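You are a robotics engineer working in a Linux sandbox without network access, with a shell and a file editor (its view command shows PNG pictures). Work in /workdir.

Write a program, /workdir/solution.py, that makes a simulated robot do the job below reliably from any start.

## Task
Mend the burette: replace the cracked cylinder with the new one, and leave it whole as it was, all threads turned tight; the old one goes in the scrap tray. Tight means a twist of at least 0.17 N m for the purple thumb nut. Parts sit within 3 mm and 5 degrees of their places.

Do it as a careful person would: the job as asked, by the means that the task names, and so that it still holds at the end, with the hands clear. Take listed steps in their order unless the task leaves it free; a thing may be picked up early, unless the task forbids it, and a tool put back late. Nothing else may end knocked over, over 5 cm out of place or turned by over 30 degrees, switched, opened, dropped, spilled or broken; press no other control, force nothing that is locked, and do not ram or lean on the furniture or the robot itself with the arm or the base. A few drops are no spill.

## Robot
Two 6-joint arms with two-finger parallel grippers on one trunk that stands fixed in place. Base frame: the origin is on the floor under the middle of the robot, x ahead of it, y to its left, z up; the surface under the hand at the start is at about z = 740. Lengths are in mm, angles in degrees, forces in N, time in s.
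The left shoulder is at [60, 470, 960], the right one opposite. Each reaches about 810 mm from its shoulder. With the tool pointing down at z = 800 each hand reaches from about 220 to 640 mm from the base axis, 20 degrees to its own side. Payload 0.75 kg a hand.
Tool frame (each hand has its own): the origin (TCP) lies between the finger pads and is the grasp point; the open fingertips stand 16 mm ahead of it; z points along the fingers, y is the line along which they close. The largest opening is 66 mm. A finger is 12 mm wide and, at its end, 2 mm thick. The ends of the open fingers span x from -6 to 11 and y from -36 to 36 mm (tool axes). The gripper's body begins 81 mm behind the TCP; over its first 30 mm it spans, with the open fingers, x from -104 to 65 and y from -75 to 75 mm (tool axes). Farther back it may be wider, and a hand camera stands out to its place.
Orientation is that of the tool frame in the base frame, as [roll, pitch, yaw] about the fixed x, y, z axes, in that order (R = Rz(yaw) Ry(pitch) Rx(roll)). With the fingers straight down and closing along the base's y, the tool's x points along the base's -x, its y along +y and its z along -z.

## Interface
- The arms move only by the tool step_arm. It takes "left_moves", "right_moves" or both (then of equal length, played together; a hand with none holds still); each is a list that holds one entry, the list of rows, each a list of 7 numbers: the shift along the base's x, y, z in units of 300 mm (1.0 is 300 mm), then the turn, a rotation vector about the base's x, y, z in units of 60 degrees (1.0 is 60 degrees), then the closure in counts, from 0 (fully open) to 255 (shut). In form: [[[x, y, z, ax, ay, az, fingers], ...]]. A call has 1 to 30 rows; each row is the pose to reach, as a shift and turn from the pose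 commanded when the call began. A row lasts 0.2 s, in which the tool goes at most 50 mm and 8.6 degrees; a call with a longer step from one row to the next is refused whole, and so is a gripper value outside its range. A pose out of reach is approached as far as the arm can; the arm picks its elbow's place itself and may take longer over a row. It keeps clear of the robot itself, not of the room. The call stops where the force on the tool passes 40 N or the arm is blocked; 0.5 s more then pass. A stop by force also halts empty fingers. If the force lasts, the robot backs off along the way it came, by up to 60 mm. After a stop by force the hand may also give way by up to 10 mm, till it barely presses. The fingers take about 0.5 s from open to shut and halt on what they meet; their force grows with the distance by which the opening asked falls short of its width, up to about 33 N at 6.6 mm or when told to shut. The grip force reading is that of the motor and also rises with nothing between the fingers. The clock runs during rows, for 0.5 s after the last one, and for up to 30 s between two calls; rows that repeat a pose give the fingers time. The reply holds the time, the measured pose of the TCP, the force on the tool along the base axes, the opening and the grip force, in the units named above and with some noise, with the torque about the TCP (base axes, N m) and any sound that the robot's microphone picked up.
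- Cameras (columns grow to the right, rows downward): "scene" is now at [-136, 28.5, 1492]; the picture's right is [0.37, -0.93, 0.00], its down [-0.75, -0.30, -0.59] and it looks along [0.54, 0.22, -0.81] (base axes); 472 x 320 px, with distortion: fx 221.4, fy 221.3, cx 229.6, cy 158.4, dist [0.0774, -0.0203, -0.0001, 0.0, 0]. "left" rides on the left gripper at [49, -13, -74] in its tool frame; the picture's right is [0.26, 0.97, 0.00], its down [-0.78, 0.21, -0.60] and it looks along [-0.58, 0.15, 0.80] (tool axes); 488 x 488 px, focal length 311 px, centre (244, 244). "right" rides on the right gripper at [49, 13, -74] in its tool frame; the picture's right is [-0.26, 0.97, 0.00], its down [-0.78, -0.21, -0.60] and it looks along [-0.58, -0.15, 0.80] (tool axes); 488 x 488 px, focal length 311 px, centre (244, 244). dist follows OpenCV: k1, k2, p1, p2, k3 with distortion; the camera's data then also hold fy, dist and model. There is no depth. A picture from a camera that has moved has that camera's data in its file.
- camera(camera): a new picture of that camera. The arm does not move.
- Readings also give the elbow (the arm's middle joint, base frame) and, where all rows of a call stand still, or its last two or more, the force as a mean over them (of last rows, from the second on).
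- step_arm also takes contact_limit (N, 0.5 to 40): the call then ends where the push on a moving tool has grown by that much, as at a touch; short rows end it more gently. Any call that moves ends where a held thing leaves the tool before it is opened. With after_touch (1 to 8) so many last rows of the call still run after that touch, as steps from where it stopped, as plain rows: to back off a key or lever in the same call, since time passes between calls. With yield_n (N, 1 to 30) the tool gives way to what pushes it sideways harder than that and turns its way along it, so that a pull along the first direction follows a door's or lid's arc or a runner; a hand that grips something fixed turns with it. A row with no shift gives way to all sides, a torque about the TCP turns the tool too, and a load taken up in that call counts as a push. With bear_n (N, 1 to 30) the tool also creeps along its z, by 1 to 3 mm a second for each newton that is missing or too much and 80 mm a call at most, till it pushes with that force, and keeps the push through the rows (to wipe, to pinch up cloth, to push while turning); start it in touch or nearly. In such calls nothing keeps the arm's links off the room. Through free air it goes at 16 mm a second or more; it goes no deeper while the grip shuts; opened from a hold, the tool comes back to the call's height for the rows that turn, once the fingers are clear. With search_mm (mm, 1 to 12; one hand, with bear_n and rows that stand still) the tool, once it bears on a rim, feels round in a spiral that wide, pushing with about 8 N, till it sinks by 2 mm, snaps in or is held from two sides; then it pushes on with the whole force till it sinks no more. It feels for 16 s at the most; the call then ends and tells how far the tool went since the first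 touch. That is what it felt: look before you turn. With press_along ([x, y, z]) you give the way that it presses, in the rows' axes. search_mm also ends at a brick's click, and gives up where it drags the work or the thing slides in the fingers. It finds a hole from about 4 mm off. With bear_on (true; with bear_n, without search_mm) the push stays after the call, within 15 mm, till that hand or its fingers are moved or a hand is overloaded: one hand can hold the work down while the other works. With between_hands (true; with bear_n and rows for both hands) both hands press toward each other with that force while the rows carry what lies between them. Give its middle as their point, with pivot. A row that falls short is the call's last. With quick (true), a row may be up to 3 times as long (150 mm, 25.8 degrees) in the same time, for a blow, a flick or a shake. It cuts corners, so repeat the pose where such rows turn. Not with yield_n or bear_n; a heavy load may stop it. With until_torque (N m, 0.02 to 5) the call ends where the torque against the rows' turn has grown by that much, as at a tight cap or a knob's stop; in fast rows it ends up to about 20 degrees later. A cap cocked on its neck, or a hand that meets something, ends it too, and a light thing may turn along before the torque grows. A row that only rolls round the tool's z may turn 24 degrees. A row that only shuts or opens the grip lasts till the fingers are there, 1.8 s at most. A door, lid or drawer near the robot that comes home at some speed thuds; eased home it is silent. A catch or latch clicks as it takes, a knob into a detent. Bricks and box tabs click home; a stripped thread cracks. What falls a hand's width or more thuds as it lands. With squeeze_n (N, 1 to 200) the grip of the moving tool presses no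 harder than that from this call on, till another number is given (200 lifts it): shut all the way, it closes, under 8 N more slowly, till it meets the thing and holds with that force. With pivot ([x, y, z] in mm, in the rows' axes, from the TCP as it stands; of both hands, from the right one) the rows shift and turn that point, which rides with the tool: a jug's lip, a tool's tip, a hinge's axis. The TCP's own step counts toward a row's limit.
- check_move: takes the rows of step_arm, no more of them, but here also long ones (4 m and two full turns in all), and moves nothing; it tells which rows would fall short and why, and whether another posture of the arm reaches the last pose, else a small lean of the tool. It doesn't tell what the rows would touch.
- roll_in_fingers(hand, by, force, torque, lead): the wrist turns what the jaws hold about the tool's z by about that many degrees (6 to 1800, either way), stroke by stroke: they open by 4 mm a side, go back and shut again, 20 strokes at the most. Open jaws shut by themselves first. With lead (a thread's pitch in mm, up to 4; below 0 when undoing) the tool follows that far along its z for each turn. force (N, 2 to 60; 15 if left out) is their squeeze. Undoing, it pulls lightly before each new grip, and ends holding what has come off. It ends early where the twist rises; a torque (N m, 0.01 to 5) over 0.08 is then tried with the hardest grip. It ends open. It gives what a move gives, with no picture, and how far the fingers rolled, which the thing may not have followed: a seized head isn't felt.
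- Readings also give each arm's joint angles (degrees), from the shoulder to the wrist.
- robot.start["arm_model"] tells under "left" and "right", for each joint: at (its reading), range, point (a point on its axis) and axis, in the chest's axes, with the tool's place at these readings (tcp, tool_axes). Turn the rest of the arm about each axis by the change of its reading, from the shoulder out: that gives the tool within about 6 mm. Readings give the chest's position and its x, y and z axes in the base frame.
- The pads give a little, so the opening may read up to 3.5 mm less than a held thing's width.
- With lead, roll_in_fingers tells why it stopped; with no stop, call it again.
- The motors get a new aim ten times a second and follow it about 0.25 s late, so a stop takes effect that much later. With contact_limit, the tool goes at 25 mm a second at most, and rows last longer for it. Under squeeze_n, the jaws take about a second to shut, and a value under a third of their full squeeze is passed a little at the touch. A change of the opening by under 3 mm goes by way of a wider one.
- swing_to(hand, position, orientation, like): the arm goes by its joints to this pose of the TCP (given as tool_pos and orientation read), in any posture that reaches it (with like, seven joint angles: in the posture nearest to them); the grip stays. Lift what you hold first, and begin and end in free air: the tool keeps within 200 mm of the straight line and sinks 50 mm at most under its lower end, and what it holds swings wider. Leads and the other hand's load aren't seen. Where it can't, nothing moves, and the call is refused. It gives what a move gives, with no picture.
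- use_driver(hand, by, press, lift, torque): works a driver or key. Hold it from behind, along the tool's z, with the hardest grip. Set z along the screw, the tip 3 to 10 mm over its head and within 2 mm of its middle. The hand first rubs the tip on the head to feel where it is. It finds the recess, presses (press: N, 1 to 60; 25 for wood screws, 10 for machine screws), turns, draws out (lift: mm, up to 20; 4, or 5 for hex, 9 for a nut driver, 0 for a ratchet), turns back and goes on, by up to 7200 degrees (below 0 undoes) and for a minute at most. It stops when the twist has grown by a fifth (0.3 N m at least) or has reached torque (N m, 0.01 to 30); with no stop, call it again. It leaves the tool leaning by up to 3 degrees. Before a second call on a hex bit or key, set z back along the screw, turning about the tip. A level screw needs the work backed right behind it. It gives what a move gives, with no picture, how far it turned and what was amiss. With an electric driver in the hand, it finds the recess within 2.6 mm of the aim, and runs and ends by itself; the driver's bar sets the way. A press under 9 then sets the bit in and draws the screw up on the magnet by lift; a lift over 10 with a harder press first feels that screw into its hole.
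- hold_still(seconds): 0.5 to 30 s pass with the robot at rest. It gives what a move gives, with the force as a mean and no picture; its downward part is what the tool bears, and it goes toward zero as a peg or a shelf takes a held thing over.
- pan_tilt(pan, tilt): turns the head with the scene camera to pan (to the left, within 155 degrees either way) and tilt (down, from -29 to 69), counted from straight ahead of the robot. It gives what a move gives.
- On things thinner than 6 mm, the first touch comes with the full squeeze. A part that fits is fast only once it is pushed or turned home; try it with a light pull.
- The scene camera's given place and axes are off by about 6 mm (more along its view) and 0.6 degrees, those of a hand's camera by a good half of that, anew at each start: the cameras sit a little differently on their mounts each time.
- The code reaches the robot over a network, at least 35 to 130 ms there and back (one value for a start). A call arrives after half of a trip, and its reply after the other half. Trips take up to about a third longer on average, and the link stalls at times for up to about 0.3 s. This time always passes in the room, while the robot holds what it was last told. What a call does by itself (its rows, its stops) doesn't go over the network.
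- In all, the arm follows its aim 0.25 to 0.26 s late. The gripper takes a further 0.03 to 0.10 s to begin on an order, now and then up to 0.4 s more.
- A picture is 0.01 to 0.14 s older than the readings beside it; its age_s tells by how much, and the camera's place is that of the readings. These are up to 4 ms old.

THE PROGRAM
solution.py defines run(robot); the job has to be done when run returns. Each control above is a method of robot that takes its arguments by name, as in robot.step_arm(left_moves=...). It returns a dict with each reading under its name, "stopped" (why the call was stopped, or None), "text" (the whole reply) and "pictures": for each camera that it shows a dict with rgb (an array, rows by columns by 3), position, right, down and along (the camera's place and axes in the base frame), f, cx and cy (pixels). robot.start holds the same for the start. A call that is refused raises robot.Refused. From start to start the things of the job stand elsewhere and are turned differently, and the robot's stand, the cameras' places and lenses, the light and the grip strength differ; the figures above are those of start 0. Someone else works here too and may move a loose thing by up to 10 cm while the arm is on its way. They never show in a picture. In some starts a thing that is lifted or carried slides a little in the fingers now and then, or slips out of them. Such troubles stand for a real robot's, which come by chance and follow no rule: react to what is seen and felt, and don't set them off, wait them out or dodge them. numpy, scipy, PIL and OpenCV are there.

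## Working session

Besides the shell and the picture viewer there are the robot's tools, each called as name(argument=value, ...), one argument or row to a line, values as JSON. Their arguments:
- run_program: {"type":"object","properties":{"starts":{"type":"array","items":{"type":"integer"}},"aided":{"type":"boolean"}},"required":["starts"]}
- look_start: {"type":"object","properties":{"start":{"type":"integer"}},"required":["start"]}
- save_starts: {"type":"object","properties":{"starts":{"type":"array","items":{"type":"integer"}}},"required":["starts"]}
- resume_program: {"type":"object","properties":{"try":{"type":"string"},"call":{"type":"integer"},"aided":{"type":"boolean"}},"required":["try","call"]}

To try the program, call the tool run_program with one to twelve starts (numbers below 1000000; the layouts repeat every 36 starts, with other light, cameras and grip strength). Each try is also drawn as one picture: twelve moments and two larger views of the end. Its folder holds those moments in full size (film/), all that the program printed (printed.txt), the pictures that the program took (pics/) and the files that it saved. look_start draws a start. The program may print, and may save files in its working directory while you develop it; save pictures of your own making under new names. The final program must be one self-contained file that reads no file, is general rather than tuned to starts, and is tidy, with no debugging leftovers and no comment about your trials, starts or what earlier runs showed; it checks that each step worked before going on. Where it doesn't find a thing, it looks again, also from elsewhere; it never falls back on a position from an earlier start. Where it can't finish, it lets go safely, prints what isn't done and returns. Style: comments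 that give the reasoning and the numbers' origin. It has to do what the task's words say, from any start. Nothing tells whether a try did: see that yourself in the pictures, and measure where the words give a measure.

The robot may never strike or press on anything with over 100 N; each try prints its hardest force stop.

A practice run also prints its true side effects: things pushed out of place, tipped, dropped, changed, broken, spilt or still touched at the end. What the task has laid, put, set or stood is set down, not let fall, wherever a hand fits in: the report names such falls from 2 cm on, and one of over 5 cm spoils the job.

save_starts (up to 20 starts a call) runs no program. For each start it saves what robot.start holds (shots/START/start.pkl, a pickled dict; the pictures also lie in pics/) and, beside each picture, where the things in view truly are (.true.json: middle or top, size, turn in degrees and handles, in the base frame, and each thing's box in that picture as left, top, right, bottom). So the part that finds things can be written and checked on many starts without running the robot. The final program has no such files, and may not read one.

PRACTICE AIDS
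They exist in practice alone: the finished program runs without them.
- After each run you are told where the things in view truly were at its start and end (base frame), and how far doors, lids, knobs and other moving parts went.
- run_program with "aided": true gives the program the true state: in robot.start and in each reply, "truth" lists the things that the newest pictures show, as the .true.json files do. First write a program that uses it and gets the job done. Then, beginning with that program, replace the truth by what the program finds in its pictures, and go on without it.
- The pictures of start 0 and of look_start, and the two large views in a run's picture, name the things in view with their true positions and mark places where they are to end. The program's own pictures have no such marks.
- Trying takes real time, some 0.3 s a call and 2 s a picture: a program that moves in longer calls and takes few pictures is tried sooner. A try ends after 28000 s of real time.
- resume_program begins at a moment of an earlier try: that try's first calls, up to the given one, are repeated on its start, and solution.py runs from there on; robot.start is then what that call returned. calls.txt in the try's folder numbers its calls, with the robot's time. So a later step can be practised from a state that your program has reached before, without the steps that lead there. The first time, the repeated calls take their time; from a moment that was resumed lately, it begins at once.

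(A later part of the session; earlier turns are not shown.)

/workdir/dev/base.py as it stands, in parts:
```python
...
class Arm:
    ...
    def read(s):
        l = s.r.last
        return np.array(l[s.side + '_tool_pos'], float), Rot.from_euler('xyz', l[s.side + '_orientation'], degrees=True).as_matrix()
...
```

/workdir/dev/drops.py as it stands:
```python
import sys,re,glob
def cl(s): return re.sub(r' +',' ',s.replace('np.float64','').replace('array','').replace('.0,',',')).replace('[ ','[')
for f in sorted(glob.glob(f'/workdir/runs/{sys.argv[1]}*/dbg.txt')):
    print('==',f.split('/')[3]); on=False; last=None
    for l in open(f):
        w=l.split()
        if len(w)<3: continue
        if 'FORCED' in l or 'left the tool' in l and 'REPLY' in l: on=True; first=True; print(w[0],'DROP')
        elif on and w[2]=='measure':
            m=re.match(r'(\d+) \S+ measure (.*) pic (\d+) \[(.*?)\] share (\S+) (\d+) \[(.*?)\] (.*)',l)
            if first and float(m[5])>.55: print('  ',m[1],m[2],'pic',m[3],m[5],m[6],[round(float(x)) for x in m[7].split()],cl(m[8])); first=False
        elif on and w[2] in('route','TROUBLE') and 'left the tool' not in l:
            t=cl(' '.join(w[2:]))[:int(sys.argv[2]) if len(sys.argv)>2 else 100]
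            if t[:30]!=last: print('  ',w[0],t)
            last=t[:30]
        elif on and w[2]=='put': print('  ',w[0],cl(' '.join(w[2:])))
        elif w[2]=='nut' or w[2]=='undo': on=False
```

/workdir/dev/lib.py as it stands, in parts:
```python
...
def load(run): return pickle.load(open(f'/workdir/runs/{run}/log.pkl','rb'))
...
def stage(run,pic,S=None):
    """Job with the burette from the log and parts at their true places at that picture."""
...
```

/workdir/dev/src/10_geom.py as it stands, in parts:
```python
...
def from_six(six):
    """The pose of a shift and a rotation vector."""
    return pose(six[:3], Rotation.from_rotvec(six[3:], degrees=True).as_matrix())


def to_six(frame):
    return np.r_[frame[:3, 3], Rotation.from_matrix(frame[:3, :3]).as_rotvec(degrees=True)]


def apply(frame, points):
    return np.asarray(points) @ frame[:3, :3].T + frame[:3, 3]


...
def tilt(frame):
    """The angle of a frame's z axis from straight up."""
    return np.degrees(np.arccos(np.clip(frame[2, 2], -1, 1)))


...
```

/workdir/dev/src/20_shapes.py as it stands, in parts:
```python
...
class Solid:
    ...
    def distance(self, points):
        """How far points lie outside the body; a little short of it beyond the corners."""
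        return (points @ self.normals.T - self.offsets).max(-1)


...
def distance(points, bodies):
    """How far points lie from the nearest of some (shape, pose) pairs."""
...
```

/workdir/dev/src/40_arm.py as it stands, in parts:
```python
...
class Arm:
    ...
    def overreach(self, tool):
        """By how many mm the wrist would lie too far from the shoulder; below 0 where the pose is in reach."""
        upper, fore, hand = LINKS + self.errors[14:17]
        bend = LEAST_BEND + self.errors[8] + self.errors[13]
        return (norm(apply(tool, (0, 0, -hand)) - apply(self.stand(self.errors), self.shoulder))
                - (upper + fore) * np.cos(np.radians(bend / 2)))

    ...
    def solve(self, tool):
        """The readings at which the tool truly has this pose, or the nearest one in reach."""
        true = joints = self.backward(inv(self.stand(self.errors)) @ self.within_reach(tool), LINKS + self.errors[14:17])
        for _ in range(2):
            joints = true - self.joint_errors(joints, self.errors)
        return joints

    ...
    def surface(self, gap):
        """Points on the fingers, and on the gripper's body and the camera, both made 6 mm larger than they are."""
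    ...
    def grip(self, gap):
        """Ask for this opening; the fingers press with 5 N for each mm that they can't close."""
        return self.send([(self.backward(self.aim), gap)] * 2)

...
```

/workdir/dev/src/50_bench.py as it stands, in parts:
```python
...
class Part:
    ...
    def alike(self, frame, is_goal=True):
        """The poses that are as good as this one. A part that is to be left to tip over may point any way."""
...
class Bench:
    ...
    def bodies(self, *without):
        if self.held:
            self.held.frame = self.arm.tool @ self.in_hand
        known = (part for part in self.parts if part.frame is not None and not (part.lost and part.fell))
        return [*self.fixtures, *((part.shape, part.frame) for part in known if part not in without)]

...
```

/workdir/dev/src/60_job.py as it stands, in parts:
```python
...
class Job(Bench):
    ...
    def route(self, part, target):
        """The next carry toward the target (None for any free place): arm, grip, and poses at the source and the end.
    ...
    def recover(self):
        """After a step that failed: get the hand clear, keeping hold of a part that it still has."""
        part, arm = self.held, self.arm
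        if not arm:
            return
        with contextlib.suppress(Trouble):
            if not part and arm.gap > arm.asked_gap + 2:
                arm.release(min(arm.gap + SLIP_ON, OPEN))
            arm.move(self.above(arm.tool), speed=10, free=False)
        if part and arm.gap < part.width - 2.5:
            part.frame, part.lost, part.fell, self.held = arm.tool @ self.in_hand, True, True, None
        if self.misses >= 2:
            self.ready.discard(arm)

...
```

```bash
cd /workdir; sed -i 's/arm.gap < part.width - 2.5:/arm.gap < part.width - 3:/' dev/src/60_job.py; cat > /tmp/a.py <<'E'
exec(open('/workdir/dev/lib.py').read())
job,_=stage('027_start3629',57); job.new.frame=job.burette@from_six(np.array([181.28,-211.41,16.33,-54.77,77.39,54.77])); print(to_six(job.new.frame), apply(job.new.frame,job.new.middle))
job.arm=job.arms[0]
import subprocess
R=pickle.load(open('/workdir/runs/027_start3629/looks.pkl','rb')); job.arm.errors=R[-1]['e0']; job.arm.mount=R[-1]['mount']; print(job.arm.errors,[to_six(f) for _,f in job.fixtures])
a=job.arm; p=job.new
for lean in (78,84,90,96,-90):
  for f in p.alike(p.frame,False):
    t=f@p.grip(lean)
    if 180-tilt(t)<62 and a.overreach(t)<10:
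        P=apply(t,a.surface(46)); print(lean,round(180-tilt(t)),round(a.overreach(t)),a.solve(t),round(distance(P,job.bodies(p)).min()),round(P[:,2].min()-740))
print([to_six(x) if hasattr(x,'shape') else x.side for x in job.route(job.new,job.new.seat)])
E
python3 dev/rec.py 027_start3629 | tail -1; python3 /tmp/a.py 2>&1 | sed 's/np.float64//g'
```

```text
027_start3629 54 57
[644.03   0.26 756.33 -54.65  77.45  54.65] [654.09  28.52 756.33]
[11.49 -8.    0.96 -0.12  0.09 -0.43 -0.78  0.18  0.1   1.4   0.7   0.28 -0.06 -0.16  0.95  0.3  -0.25] [array([463.36, 212.19, 740.  ,  -0.  ,  -0.  ,  -0.16]), array([0., 0., 0., 0., 0., 0.]), array([653.36, 182.19, 740.  ,   0.  ,   0.  ,  10.  ])]
78 61 -43 [  36.75   64.43   61.87 -160.38    6.88 -102.93] 13 -25
78 46 -18 [35.83 65.74 49.69  0.21 17.56 99.25] -4 -8
84 60 -39 [  39.01   64.95   60.33 -116.39   11.01 -145.38] 13 -18
84 45 -15 [ 37.95  66.54  47.51 -20.06  21.3  119.73] 7 -8
90 60 -33 [  41.18   66.24   57.36  -97.23   17.77 -163.26] 13 -12
90 45 -8 [ 40.01  68.37  43.53 -32.42  27.63 132.  ] 7 -7
96 60 -24 [  43.22   68.41   52.76  -86.78   25.35 -172.86] 13 -16
96 45 0 [ 41.96  71.52  37.18 -39.18  35.54 138.13] 7 -8
-90 60 -33 [ 41.18  66.24  57.36 -97.23  17.77  16.74] 11 -12
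-90 45 -8 [ 40.01  68.37  43.53 -32.42  27.63 -48.  ] 5 -7
0 route new cylinder [(inf, None, None, array([324.79, 150.01])), (inf, None, None, array([294.79, 120.01])), ((125.9), 'left', 84, array([329.91, 120.  ])), ((126.8), 'left', 84, array([330.09, 180.  ])), ((133.0), 'left', 84, array([278.73,  98.85])), ((125.8), 'left', 84, array([299.91,  90.  ])), ((129.1), 'left', 84, array([300.09, 150.  ])), ((163.8), 'left', 84, array([278.85, 141.27])), ((132.5), 'left', 84, array([278.73,  53.85])), ((129.3), 'left', 84, array([299.91,  45.  ])), ((125.9), 'left', 84, array([300.09, 105.  ])), ((123.6), 'left', 84, array([390.  , 435.09])), ((123.5), 'left', 84, array([398.73, 413.85])), ((123.9), 'left', 84, array([419.91, 405.  ])), ((125.3), 'left', 84, array([441.15, 413.73])), ((130.8), 'left', 84, array([441.27, 456.15])), ((127.1), 'left', 84, array([420.09, 465.  ])), ((152.9), 'left', 84, array([398.85, 456.27]))]
['left', array([-7.96,  0.  , 48.84,  0.  , 96.  ,  0.  ]), array([644.03,   0.26, 756.33, -76.59,  48.41,  19.93]), array([398.73, 413.85, 755.  , -35.05,  84.96,  35.05])]
```

```bash
cd /workdir && ls dev dev/src && cat dev/mk.sh dev/final.sh dev/mkd.sh && wc -l dev/src/*
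```

```text
dev:
an1.py
an10.py
an11.py
an12.py
an13.py
an14.py
an15.py
an16.py
an17.py
an18.py
an19.py
an2.py
an20.py
an21.py
an22.py
an23.py
an24.py
an25.py
an26.py
an27.py
an3.py
an30.py
an31.py
an4.py
an5.py
an6.py
an7.py
an8.py
an9.py
ba0.py
base.py
crop.py
drop.py
drops.py
e1.py
e10.py
e11.py
e12.py
e2.py
e3.py
e4.py
e5.py
e6.py
e7.py
e8.py
e9.py
ed.py
est.py
ev.sh
final.sh
first.pkl
head.pkl
hook.py
ins.py
kin.py
lag.py
lg.sh
lib.py
m.png
mk.sh
mkd.sh
mont.py
plan_test.py
plot.py
rec.py
rs.txt
scenes0.png
scenes1.png
scenes2.png
show.py
slides.py
src
src_021
summ.py
tight.py
trk0.py
v1.pkl
v2.pkl
variants.py
zoom.py

dev/src:
10_geom.py
20_shapes.py
30_view.py
40_arm.py
50_bench.py
60_job.py
#!/bin/sh
cd /workdir; { cat dev/src/*.py; [ -n "$1" ] && echo "REPLAY = ('$1', $2)"; cat dev/hook.py; } > solution.py
#!/bin/sh
cd /workdir; cat dev/src/*.py | grep -v '#D$' | python3 -c "
import sys,re
s=sys.stdin.read()
s=re.sub(r'\n{3,}(?=    )','\n\n',s); s=re.sub(r'\n+(?=# -{20,}\n# [A-Z])','\n\n\n',s)
print(s,end='')" > solution.py
#!/bin/sh
# mkd.sh seed chance-expr [run call]
cd /workdir; dev/mk.sh $3 $4; { echo "SEED = $1"; echo "CHANCE = lambda name, seat: $2"; cat dev/drop.py; } >> solution.py
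   83 dev/src/10_geom.py
  134 dev/src/20_shapes.py
  246 dev/src/30_view.py
  343 dev/src/40_arm.py
  291 dev/src/50_bench.py
  493 dev/src/60_job.py
 1590 total
```

```bash
cd /workdir && cat dev/src/60_job.py
```

```text
# ---------------------------------------------------------------------------------------------
# The job
# ---------------------------------------------------------------------------------------------

SLIP_ON = 16.0   # the fingers open this much wider than a part
SQUEEZE = 5.0    # and ask for this much less: about 20 N, firm but no danger to glass
STROKE = 160.0   # the wrist rolls this far either way, 15 degrees short of its stops
TIGHT = 0.17     # N m, from the task
# Up to 0.15 N m of the twist that is read is friction in the wrist and on the valve head, and the
# fingers slip from about 0.47 N m on.
FULL_TWIST = TIGHT + 0.275


class Job(Bench):

    # -- choosing grips and places

    def strain(self, arm, part, frame, grip):
        """How awkward it is to hold the part in that pose with that grip; infinite where it won't do."""
        tool = frame @ grip
        slant = 180 - tilt(tool)
        if slant > 50:
            return np.inf
        spare = -max(arm.overreach(tool), arm.overreach(shift(z=part.entry * part.fitted(frame) + 4) @ tool))
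        if spare < -8:
            return np.inf
        _, shoulder, _, twist, wrist, roll = arm.solve(tool)
        if shoulder > 68 or abs(twist) > 100 or not 15 < wrist < 121 or abs(roll) > 155:
            return np.inf
        points = apply(tool, arm.surface(part.width + SLIP_ON))
        room, height = distance(points, self.bodies(part)).min(), points[:, 2].min() - min(frame[2, 3], TABLE)
        if room < 0.5 or height < -part.width / 3:  # to spare the table, the grip may end up to that much higher
            return np.inf
        return ((slant / 17) ** 2 + abs(roll) / 150 + 12 / room + (max(0, 20 - spare) / 8) ** 2
                + max(0, 2 - height) ** 2 + max(0, shoulder - 64))

    def easiest(self, arm, part, frames, grip):
        """The least strain over these poses of the part, and the pose that has it."""
        strains = [self.strain(arm, part, frame, grip) for frame in frames]
        return min(strains), frames[np.argmin(strains)]

    def carry_plan(self, part, source, target):
        """The best way to take the part from one pose to another in one grip: cost, arm, grip, and pose at the source."""
        best = np.inf, None, None, None
        for lean, arm, yaw in itertools.product(sorted(range(-174, 181, 6), key=abs), self.arms, (0,) if part.is_round else (-90, 90)):
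            cost, grip = 3 * (arm is not self.arm) + 2 * (lean < 0), part.grip(lean, yaw)
            slants = abs(abs(lean) - np.array([tilt(source), tilt(target)]))
            if slants.max() < 45 and cost + ((slants / 17) ** 2).sum() < best[0]:
                strain, frame = self.easiest(arm, part, part.alike(source, False), grip)
                if cost + strain < best[0]:
                    cost += strain + self.easiest(arm, part, part.alike(target), grip)[0]
                    best = min(best, (cost, arm, grip, frame), key=lambda plan: plan[0])
        return best

    def free_places(self, part, arms):
        """A few places on the bare table for the part, best first: roomy, near the burette and in these arms' reach."""
        places, margins = self.bare[:, :3], self.bare[:, 3]
        room = np.minimum(margins + 10, distance(places + (0, 0, 10), self.bodies(part))) - part.radius
        far = np.max([norm((places - arm.shoulder)[:, :2], axis=1) for arm in arms], axis=0)
        offsets = places - self.burette[:3, 3]
        costs = norm(offsets, axis=1) + np.maximum(offsets[:, 0], 0) + 3 * np.maximum(far - 550, 0) + np.maximum(60 - room, 0) ** 2 / 5
        best = []
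        for place in places[np.argsort(costs)]:
            if len(best) < 4 and all(norm(place - other) > 40 for other in best):
                best.append(place)
        return [pose(place, self.burette[:3, :3]) for place in best]

    def route(self, part, target):
        """The next carry toward the target (None for any free place): arm, grip, and poses at the source and the end.

        A toppled part is first righted by quarter turns, whose last 10 degrees it does by its own
        weight. Where no single grip does well at both ends, the part is set down on the way.
        """
        lie, arm = 90 * round(tilt(part.frame) / 90), self.nearest(part.frame[:3, 3])
        targets = [target]
        if lie or target is None:
            targets = [place @ part.resting(turn("y", max(lie - 80, 0))) for place in self.free_places(part, [arm])[:2]]
        plans = [(*self.carry_plan(part, part.frame, target), target) for target in targets]
        if min(plan[0] for plan in plans) > (35 if lie else 14):
            places = self.free_places(part, [arm, self.nearest(targets[0][:3, 3])])
            for place, yaw in itertools.product(places, SPINS[::3] if lie else SPINS[:1]):
                place = place @ part.resting(yaw @ turn("y", lie))
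                onward = self.carry_plan(part, place, targets[0])[0] + 5
                if onward < min(plan[0] for plan in plans) and (lie or norm((place - part.frame)[:3, 3]) > 30):
                    cost, *plan = self.carry_plan(part, part.frame, place)
                    plans.append((cost + onward, *plan, place))
        cost, *plan = min(plans, key=lambda plan: plan[0])
        note("route", part.name, [(round(p[0], 1), p[1] and p[1].side, p[1] and round(180 - tilt(p[2])), p[4][:2, 3]) for p in plans])  #D
        if cost == np.inf:
            raise Trouble(f"no grip on the {part.name} is free and in reach")
        return plan

    def place_for_held(self, target=None):
        """The target, if the held part can be put there with the grip that it is in; else a free place, upright if it may be."""
        part, arm = self.held, self.arm
        places = [place @ part.resting(turn("y", degrees)) for degrees, place
                  in itertools.product((0, 10, 100, 170), self.free_places(part, [arm]))]
        for place in places if target is None else (target, *places):
            if self.easiest(arm, part, part.alike(place), inv(self.in_hand))[0] < np.inf:
                return place
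        raise Trouble(f"the {part.name} can't be set down as it is held")

    # -- taking and putting

    def check_hold(self):
        """Make sure that the part is still between the fingers, and see how it sits there: it may slide."""
        part, arm = self.held, self.arm
        if arm.gap < part.width - 3.5:
            raise Trouble(f"the {part.name} is not between the fingers")
        view, pads, best = self.look(), shift(z=part.depth), 0.45
        for in_hand in [self.in_hand @ shift(z=-slid) for slid in (0, 5, 10, 15)]:
            six, _, share, count = view.fit([(part.shape, arm.tool @ in_hand)], arm.tool @ pads, spread(2, 0.4, 2, 0.6, 4, 0.6),
                                            self.bodies(part), 18)
            note("inhand", part.name, "pic", view.number, six, "share %.2f" % share, count, "at", to_six(inv(self.burette) @ arm.tool @ pads @ from_six(six) @ inv(pads) @ in_hand), truth(part.name))  #D
            if share > best:
                best, self.in_hand = share, pads @ from_six(six) @ inv(pads) @ in_hand
            if best > 0.65:
                break
        return view

    def confirm(self, part):
        """Look at the part that the hand is about to take: someone may have moved it."""
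        view = self.look()
        if view.sees(view.project(apply(part.frame, corners(part.shape)))).mean() < 0.5:
            return  # a leaning hand has it in sight only from lower down
        # Only from close by does it show which way up a fallen nut lies.
        guesses = [part.frame, part.reversed()] if part.fell and part in self.nuts else [part.frame]
        if not (part.fitted(part.frame) and view.anchored or self.measure(view, part, guesses)):
            part.lost = not self.spot(view, part)
            raise Trouble(f"the {part.name} is not where it was")
        if tilt(inv(guesses[0]) @ part.frame) > 30:
            raise Trouble(f"the {part.name} does not lie as it seemed to")

    def close_on(self, part, grip):
        """Come down around the part in three steps, with a look after each, and grip it."""
        arm = self.arm
        arm.grip(part.width + SLIP_ON)
        self.travel(self.above(shift(z=30) @ part.frame @ grip))
        self.confirm(part)
        top = apply(part.frame, corners(part.shape))[:, 2].max() - apply(part.frame, (0, 0, part.waist))[2]
        arm.move(shift(z=top + FINGERTIP) @ part.frame @ grip)
        dip = min(part.frame[2, 3], TABLE) - apply(part.frame @ grip, arm.surface(arm.gap))[:, 2].min()
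        for _ in range(2):
            self.confirm(part)
            arm.settle(shift(z=max(0, dip - 1)) @ part.frame @ grip, 1)
        # The closing fingers bring the part to their middle.
        in_hand = pose((inv(arm.tool) @ part.frame @ grip)[:3, 3] * (1, 0, 1)) @ inv(grip)
        arm.grip(part.width - SQUEEZE)
        if abs(arm.gap - part.width) > 3:
            raise Trouble(f"the fingers closed to {arm.gap} mm on the {part.name}")
        self.held, self.in_hand = part, in_hand

    def lift_off(self):
        """Lift the held part off the piston or the studs. If it is seen to stay there, the fingers let it go."""
        part, arm = self.held, self.arm
        with contextlib.suppress(Trouble):  # the look tells more than the stop
            arm.move(shift(z=part.entry + 9 + (part.seat - arm.tool @ self.in_hand)[2, 3]) @ arm.tool, speed=5, free=False)
        self.check_hold()
        if part.fitted(arm.tool @ self.in_hand):
            self.let_go()
            raise Trouble(f"the {part.name} does not come off")

    def let_go(self):
        part, arm = self.held, self.arm
        part.frame, self.held = arm.tool @ self.in_hand, None
        arm.release(part.width + SLIP_ON)
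        arm.move(self.above(shift(z=35) @ arm.tool), speed=12)

    def lower(self, place, height, speed=3):
        """Lead the held part to that height over a place, where it may touch. Gives the height that it has then."""
        self.arm.move(shift(z=height) @ place @ inv(self.in_hand), speed, free=False)
        self.check_hold()
        return (self.arm.tool @ self.in_hand - place)[2, 3]

    def insert(self, seat):
        """Slide the held part down the piston or the studs. There is under 1 mm of play, so retries aim that far aside."""
        part, arm = self.held, self.arm
        ahead = unit(arm.tool[:3, 0] * (1, 1, 0))  # first along the line of sight, where the camera judges worst
        for along, across in ((0, 0), (0.7, 0), (-0.7, 0), (0, 0.7), (0, -0.7), (1.5, 0), (-1.5, 0)):
            place = pose(along * ahead + across * np.cross((0, 0, 1), ahead)) @ seat
            for _ in range(2):
                arm.settle(shift(z=part.entry + 3) @ place @ inv(self.in_hand))
                self.check_hold()
            arm.settle(shift(z=part.entry + 3) @ place @ inv(self.in_hand))
            if self.lower(place, part.entry - 6) < part.entry - 2.5 and self.lower(place, -2.5) < SEATED:
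                return
            arm.move(shift(z=part.entry + 8) @ place @ inv(self.in_hand), speed=5, free=False)
        raise Trouble(f"the {part.name} does not go down to its seat")

    def check_place(self, view, place):
        """See that nothing has been moved onto the place for the held part, nor the tray from under it."""
        into_tray = self.in_tray(place[:3, 3])
        before = self.tray.frame
        for other in self.parts:
            if other is not self.held and not other.fitted(other.frame) and norm((other.frame - place)[:2, 3]) < 160 + other.radius:
                if not self.spot(view, other) and into_tray and other is self.tray:
                    self.find(other)
        if into_tray and norm((self.tray.frame - before)[:2, 3]) > 20:
            raise Trouble("the scrap tray is not where it was")
        if not into_tray and distance(place[:3, 3] + (0, 0, 10), self.bodies(self.held)) < self.held.radius + 8:
            raise Trouble(f"the place for the {self.held.name} is no longer free")

    def put(self, place):
        """Set the held part down at the place, let go, and see where it then is."""
        part, arm = self.held, self.arm
        strain, place = self.easiest(arm, part, part.alike(place), inv(self.in_hand))
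        note("put", part.name, strain, place[:3, 3])  #D
        if strain == np.inf:
            raise Trouble(f"the {part.name} can't be set down as it is held")
        over = self.above(shift(z=part.entry * part.fitted(place) + 8) @ place @ inv(self.in_hand))
        self.travel(over)
        view = self.check_hold()
        if part.fitted(place):
            self.insert(place)
        else:
            self.check_place(view, place)
            if self.in_tray(place[:3, 3]):
                place = pose(apply(self.tray.frame, (0, 0, TRAY_FLOOR)), place[:3, :3])
            if norm((arm.tool - over)[:2, 3]) > 20:
                self.travel(over)
            arm.settle(shift(z=8) @ place @ inv(self.in_hand), 2)
            self.check_hold()
            self.lower(place, -3.5, speed=4)
        self.let_go()
        part.fell = tilt(place) > 5
        part.lost = is_tipping(place) or not self.measure(self.look(), part, [place], 2 if part.fitted(place) else 4)

    def bring(self, part, where):
        """One move toward having the part on its "seat", in the "tray", or "aside". Tells whether it was there already."""
        if part.lost:
            self.find(part)
        if not self.held and {"seat": part.is_seated(), "aside": part.frame[2, 3] < TABLE + 20,
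                              "tray": self.in_tray(apply(part.frame, part.middle)) and not part.fell}[where]:
            return True
        target = {"seat": part.seat, "tray": self.tray.frame @ shift(z=TRAY_FLOOR), "aside": None}[where]
        if part in self.nuts and where == "aside" and not self.held and part.fitted(part.frame):
            self.undo(part)
        if self.held:
            place = self.place_for_held(target)
        else:
            arm, grip, part.frame, place = self.route(part, target)
            planned_blind = arm not in self.ready
            self.use(arm)
            if planned_blind:  # now that the arm knows its errors, another grip may be better
                return False
            self.close_on(part, grip)
            if part.fitted(part.frame):
                self.lift_off()
        self.put(place)
        return False

    # -- the scale

    def face_scale(self):
        """Turn the new cylinder so that its scale reads from the front. The burette works without, so this ends nothing."""
        for _ in range(7):
            try:
                if self.turn_scale():
                    return True
            except Trouble as trouble:
                note("TROUBLE", trouble)  #D
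                self.recover()
        print("The new cylinder's scale could not be turned to the front.")
        return True

    def turn_scale(self):
        """Look at the scale, and turn it by one stroke. Tells whether it was at the front already."""
        arm, tube = self.arm, self.new
        front, middle = bearing(-self.burette[:, 0]), apply(tube.seat, tube.middle)
        self.travel(self.vantage(middle, 140, wrap(front - bearing(arm.shoulder - middle)), lean=20))
        view = self.look()
        self.measure(view, tube, [tube.seat], 2)
        facing = view.scale_bearing(pose(tube.frame[:3, 3]), self.bodies(tube))
        note("scale", "pic", view.number, facing, front, truth("new cyl"))  #D
        # The studs leave the fingers 55 degrees to either side. A scale out of sight is at least that far round.
        angle = 110 if facing is None else np.clip(wrap(front - facing), -110, 110)
        if abs(angle) < 3:
            return True
        # A light grip with the very tips: farther down, the fingers would not pass the studs.
        level = shift(z=TUBE_HEIGHT - 10 + FINGERTIP) @ tube.seat
        start = min((level @ turn("z", yaw - angle / 2) @ DOWN for yaw in (-90, 90)), key=lambda tool: abs(arm.solve(tool)[5] - arm.mirror * angle / 2))
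        arm.grip(tube.width + 8)
        self.travel(self.above(start))
        arm.settle(shift(z=14) @ start, 1)
        self.look()
        arm.settle(start, 1)
        arm.stroke(arm.joints[5] - arm.mirror * angle, tube.width - 2.5, 0)
        self.state("scale turn")  #D
        arm.release(tube.width + 8)
        arm.move(self.above(arm.tool), speed=10)
        return False

    # -- the nuts

    def nut_height(self, nut):
        """Look how many mm, and so turns, the nut on its stud stands over the valve head."""
        view = self.look()
        frame = pose(np.r_[nut.seat[:2, 3], nut.frame[2, 3]])
        six, _, share, count = view.fit([(nut.shape, frame)], frame, spread(0.3, 0.3, 5, 1, 1), self.bodies(nut), 20)
        note("nut", "pic", view.number, six, "share %.2f" % share, count, "height", frame[2, 3] + six[2] - nut.seat[2, 3] + THREAD, truth("nut"))  #D
        if share < 0.5:
            raise Trouble(f"the {nut.name} is not seen on its stud")
        nut.frame = frame @ shift(z=six[2])
        return nut.frame[2, 3] - nut.seat[2, 3] + THREAD

    def around(self, nut):
        """The tool's pose with the fingers around the nut and the wrist's axis along the stud."""
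        tool = self.arm.facing(nut.frame[:3, 3]) @ nut.grip() @ shift(z=1.5)
        return shift(z=max(0, 4.5 - self.tip_room(self.arm.within_reach(tool)))) @ tool

    @staticmethod
    def tip_room(tool):
        """How far the fingertips, 20 mm from the wrist's axis, pass over the valve head when it rolls in this pose."""
        return tool[2, 3] - FINGERTIP - 20 * norm(tool[:2, 2]) - TABLE - NUT_SEAT

    def reach_for(self, nut):
        """Bring the open fingers of the nearer arm around the nut. Gives the nut's height."""
        self.use(self.nearest(nut.seat[:3, 3]))
        self.arm.grip(nut.width + SLIP_ON)
        self.travel(self.above(shift(z=25) @ self.around(nut)))
        self.nut_height(nut)
        self.arm.settle(self.around(nut), 1)
        return self.nut_height(nut)

    def regrip(self, nut, roll):
        """Let the nut go and roll the wrist back; off the middle or too low, the fingers would catch on the way."""
        arm, goal = self.arm, self.around(nut)

        def as_rolled(tool):
            return tool @ turn("z", bearing((inv(tool) @ arm.tool)[:, 0]))

        if self.off_middle(nut) > 3 or self.tip_room(arm.tool) < 4:
            arm.release(nut.width + SLIP_ON)
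            arm.settle(as_rolled(shift(z=max(0, 7 - self.tip_room(arm.within_reach(goal)))) @ goal), 1.6)
        arm.wind_back(roll, nut.width + 12, goal)
        arm.settle(as_rolled(goal), 1.8)

    def off_middle(self, nut):
        return norm(apply(inv(self.arm.tool) @ nut.frame, nut.middle)[:2])

    def undo(self, nut):
        """Turn the nut anticlockwise till it follows a light pull. Ends holding it."""
        height = reckoned = self.reach_for(nut)
        arm = self.arm
        for _ in range(14):
            self.regrip(nut, STROKE * arm.mirror)
            # Only a tight nut needs the hardest grip.
            arm.stroke(-STROKE * arm.mirror, nut.width - (7 if height < 1 else 4), 0)
            self.state("undo")  #D
            height, reckoned = self.nut_height(nut), reckoned + 2 * STROKE / 360
            if (height > THREAD - 0.3 or (reckoned > THREAD and height > THREAD - 1.2)) and self.comes_free(nut):
                self.lift_off()
                return
        raise Trouble(f"the {nut.name} does not come off")

    def comes_free(self, nut):
        """Pull with about 10 N. Tells whether the nut is seen to follow: the hand also rises when the fingers slide."""
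        arm, start, stood = self.arm, self.arm.tool, nut.frame
        arm.send([(arm.straining(7), nut.width - SQUEEZE)] * 4)
        note("pull", "rise", (arm.tool - start)[2, 3], "F", self.readings[arm.side + "_wrist_force"], truth("nut"))  #D
        if (arm.tool - start)[2, 3] < 1.5:
            return False
        self.held, self.in_hand = nut, shift(z=(start - stood @ nut.grip())[2, 3]) @ inv(nut.grip())
        self.check_hold()
        if (arm.tool @ self.in_hand - stood)[2, 3] < 1:
            self.held, nut.frame = None, stood
        return self.held is nut

    def tighten(self, nut):
        """Run the nut down in whole strokes, then in small steps till the twist is well over what is asked."""
        height = self.reach_for(nut)
        arm, reckoned, twists = self.arm, min(height, THREAD), []
        for _ in range(18):
            self.regrip(nut, -STROKE * arm.mirror)
            # Fingers that slip on a tight nut walk off it, so a whole stroke must end before it is home.
            if height > 2 or min(height, reckoned) > 1.15:
                arm.stroke(STROKE * arm.mirror, nut.width - 3, -2)
                reckoned -= 2 * STROKE / 360
                self.state("run")  #D
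            else:
                twists.append(self.pull_tight(nut))
                # A weak grip slips before the full twist; a little less, three times over, does as well.
                if twists[-1] > FULL_TWIST or sum(twist > FULL_TWIST - 0.1 for twist in twists) >= 3:
                    break
            height = self.nut_height(nut)
        else:
            raise Trouble(f"the {nut.name} does not come tight")
        arm.release(nut.width + SLIP_ON)
        arm.move(self.above(shift(z=25) @ arm.tool), speed=12)
        if self.nut_height(nut) > 1.5:
            raise Trouble(f"the {nut.name} has jammed above the valve head")
        return True

    def pull_tight(self, nut):
        """One stroke in small steps with the hardest grip. Gives the greatest twist that was read.

        Once the nut is home the twist grows by 0.011 N m a degree, so then the steps are smaller still.
        """
        arm, twists = self.arm, [TIGHT]
        arm.grip(0)
        while arm.joints[5] * arm.mirror < STROKE - 10 and twists[-1] < FULL_TWIST:
            step = 18 if twists[-1] < TIGHT else 7
            if arm.send([(arm.backward(arm.aim) + (0, 0, 0, 0, 0, step * arm.mirror), 0)]):
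                break
            self.state("tighten")  #D
            twists.append(self.readings[arm.side + "_ft_torque"][2])
            if self.off_middle(nut) > 3.5:
                break
        return max(twists)

    def state(self, tag):  #D
        arm = self.arm  #D
        note(tag, "tool", apply(inv(self.burette), arm.tool[:3, 3]), "tilt", arm.tool[:2, 2] * 57.3, "q6", arm.joints[5], "gap", arm.gap, *(self.readings[arm.side + k] for k in ("_grasp_force", "_wrist_force", "_ft_torque")))  #D

    def fasten(self, nut):
        return self.bring(nut, "seat") and self.tighten(nut)

    # -- the whole

    def recover(self):
        """After a step that failed: get the hand clear, keeping hold of a part that it still has."""
        part, arm = self.held, self.arm
        if not arm:
            return
        with contextlib.suppress(Trouble):
            if not part and arm.gap > arm.asked_gap + 2:
                arm.release(min(arm.gap + SLIP_ON, OPEN))
            arm.move(self.above(arm.tool), speed=10, free=False)
        if part and arm.gap < part.width - 3:
            part.frame, part.lost, part.fell, self.held = arm.tool @ self.in_hand, True, True, None
        if self.misses >= 2:
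            self.ready.discard(arm)

    def insist(self, step, *arguments):
        """Repeat a step till it tells that it is done; give up when the same trouble keeps coming back."""
        troubles = []
        for _ in range(20):
            try:
                if step(*arguments):
                    return
            except Trouble as trouble:
                note("TROUBLE", trouble)  #D
                self.recover()
                troubles.append(str(trouble))
                if troubles.count(troubles[-1]) > 3:
                    raise
                print(f"Trying again: {trouble}.")
        raise Trouble("many tries have not helped")

    def take_stock(self):
        if not self.parts:
            self.survey()
        for part in self.parts:
            if part.lost:
                self.find(part)
        return True

    def leave(self):
        """Set down what is still held, and take the hand away."""
        if self.held:
            self.put(self.place_for_held())
        self.withdraw()
        return True

    def steps(self):
        """The job as what each step is to bring about, the step, and its arguments."""
        return [*((f"take off the {part.name}", self.bring, part, "aside") for part in (*self.nuts, self.head)),
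                ("put the cracked cylinder in the scrap tray", self.bring, self.old, "tray"),
                ("fit the new cylinder", self.bring, self.new, "seat"),
                ("turn its scale to the front", self.face_scale),
                ("put the valve head back", self.bring, self.head, "seat"),
                *((f"put the {nut.name} back and tighten it", self.fasten, nut) for nut in reversed(self.nuts))]

    def mend(self):
        left = [("mend the burette",)]
        try:
            self.insist(self.take_stock)
            left = self.steps()
            while left:
                self.insist(*left[0][1:])
                left.pop(0)
            print("The burette is mended.")
        except Trouble as trouble:
            print(f"Giving up: {trouble}. Not done: {'; '.join(step[0] for step in left)}.")
        try:
            self.insist(self.leave)
        except Trouble as trouble:
            print(f"The hand is not clear: {trouble}.")


def run(robot):
    Job(robot).mend()
```

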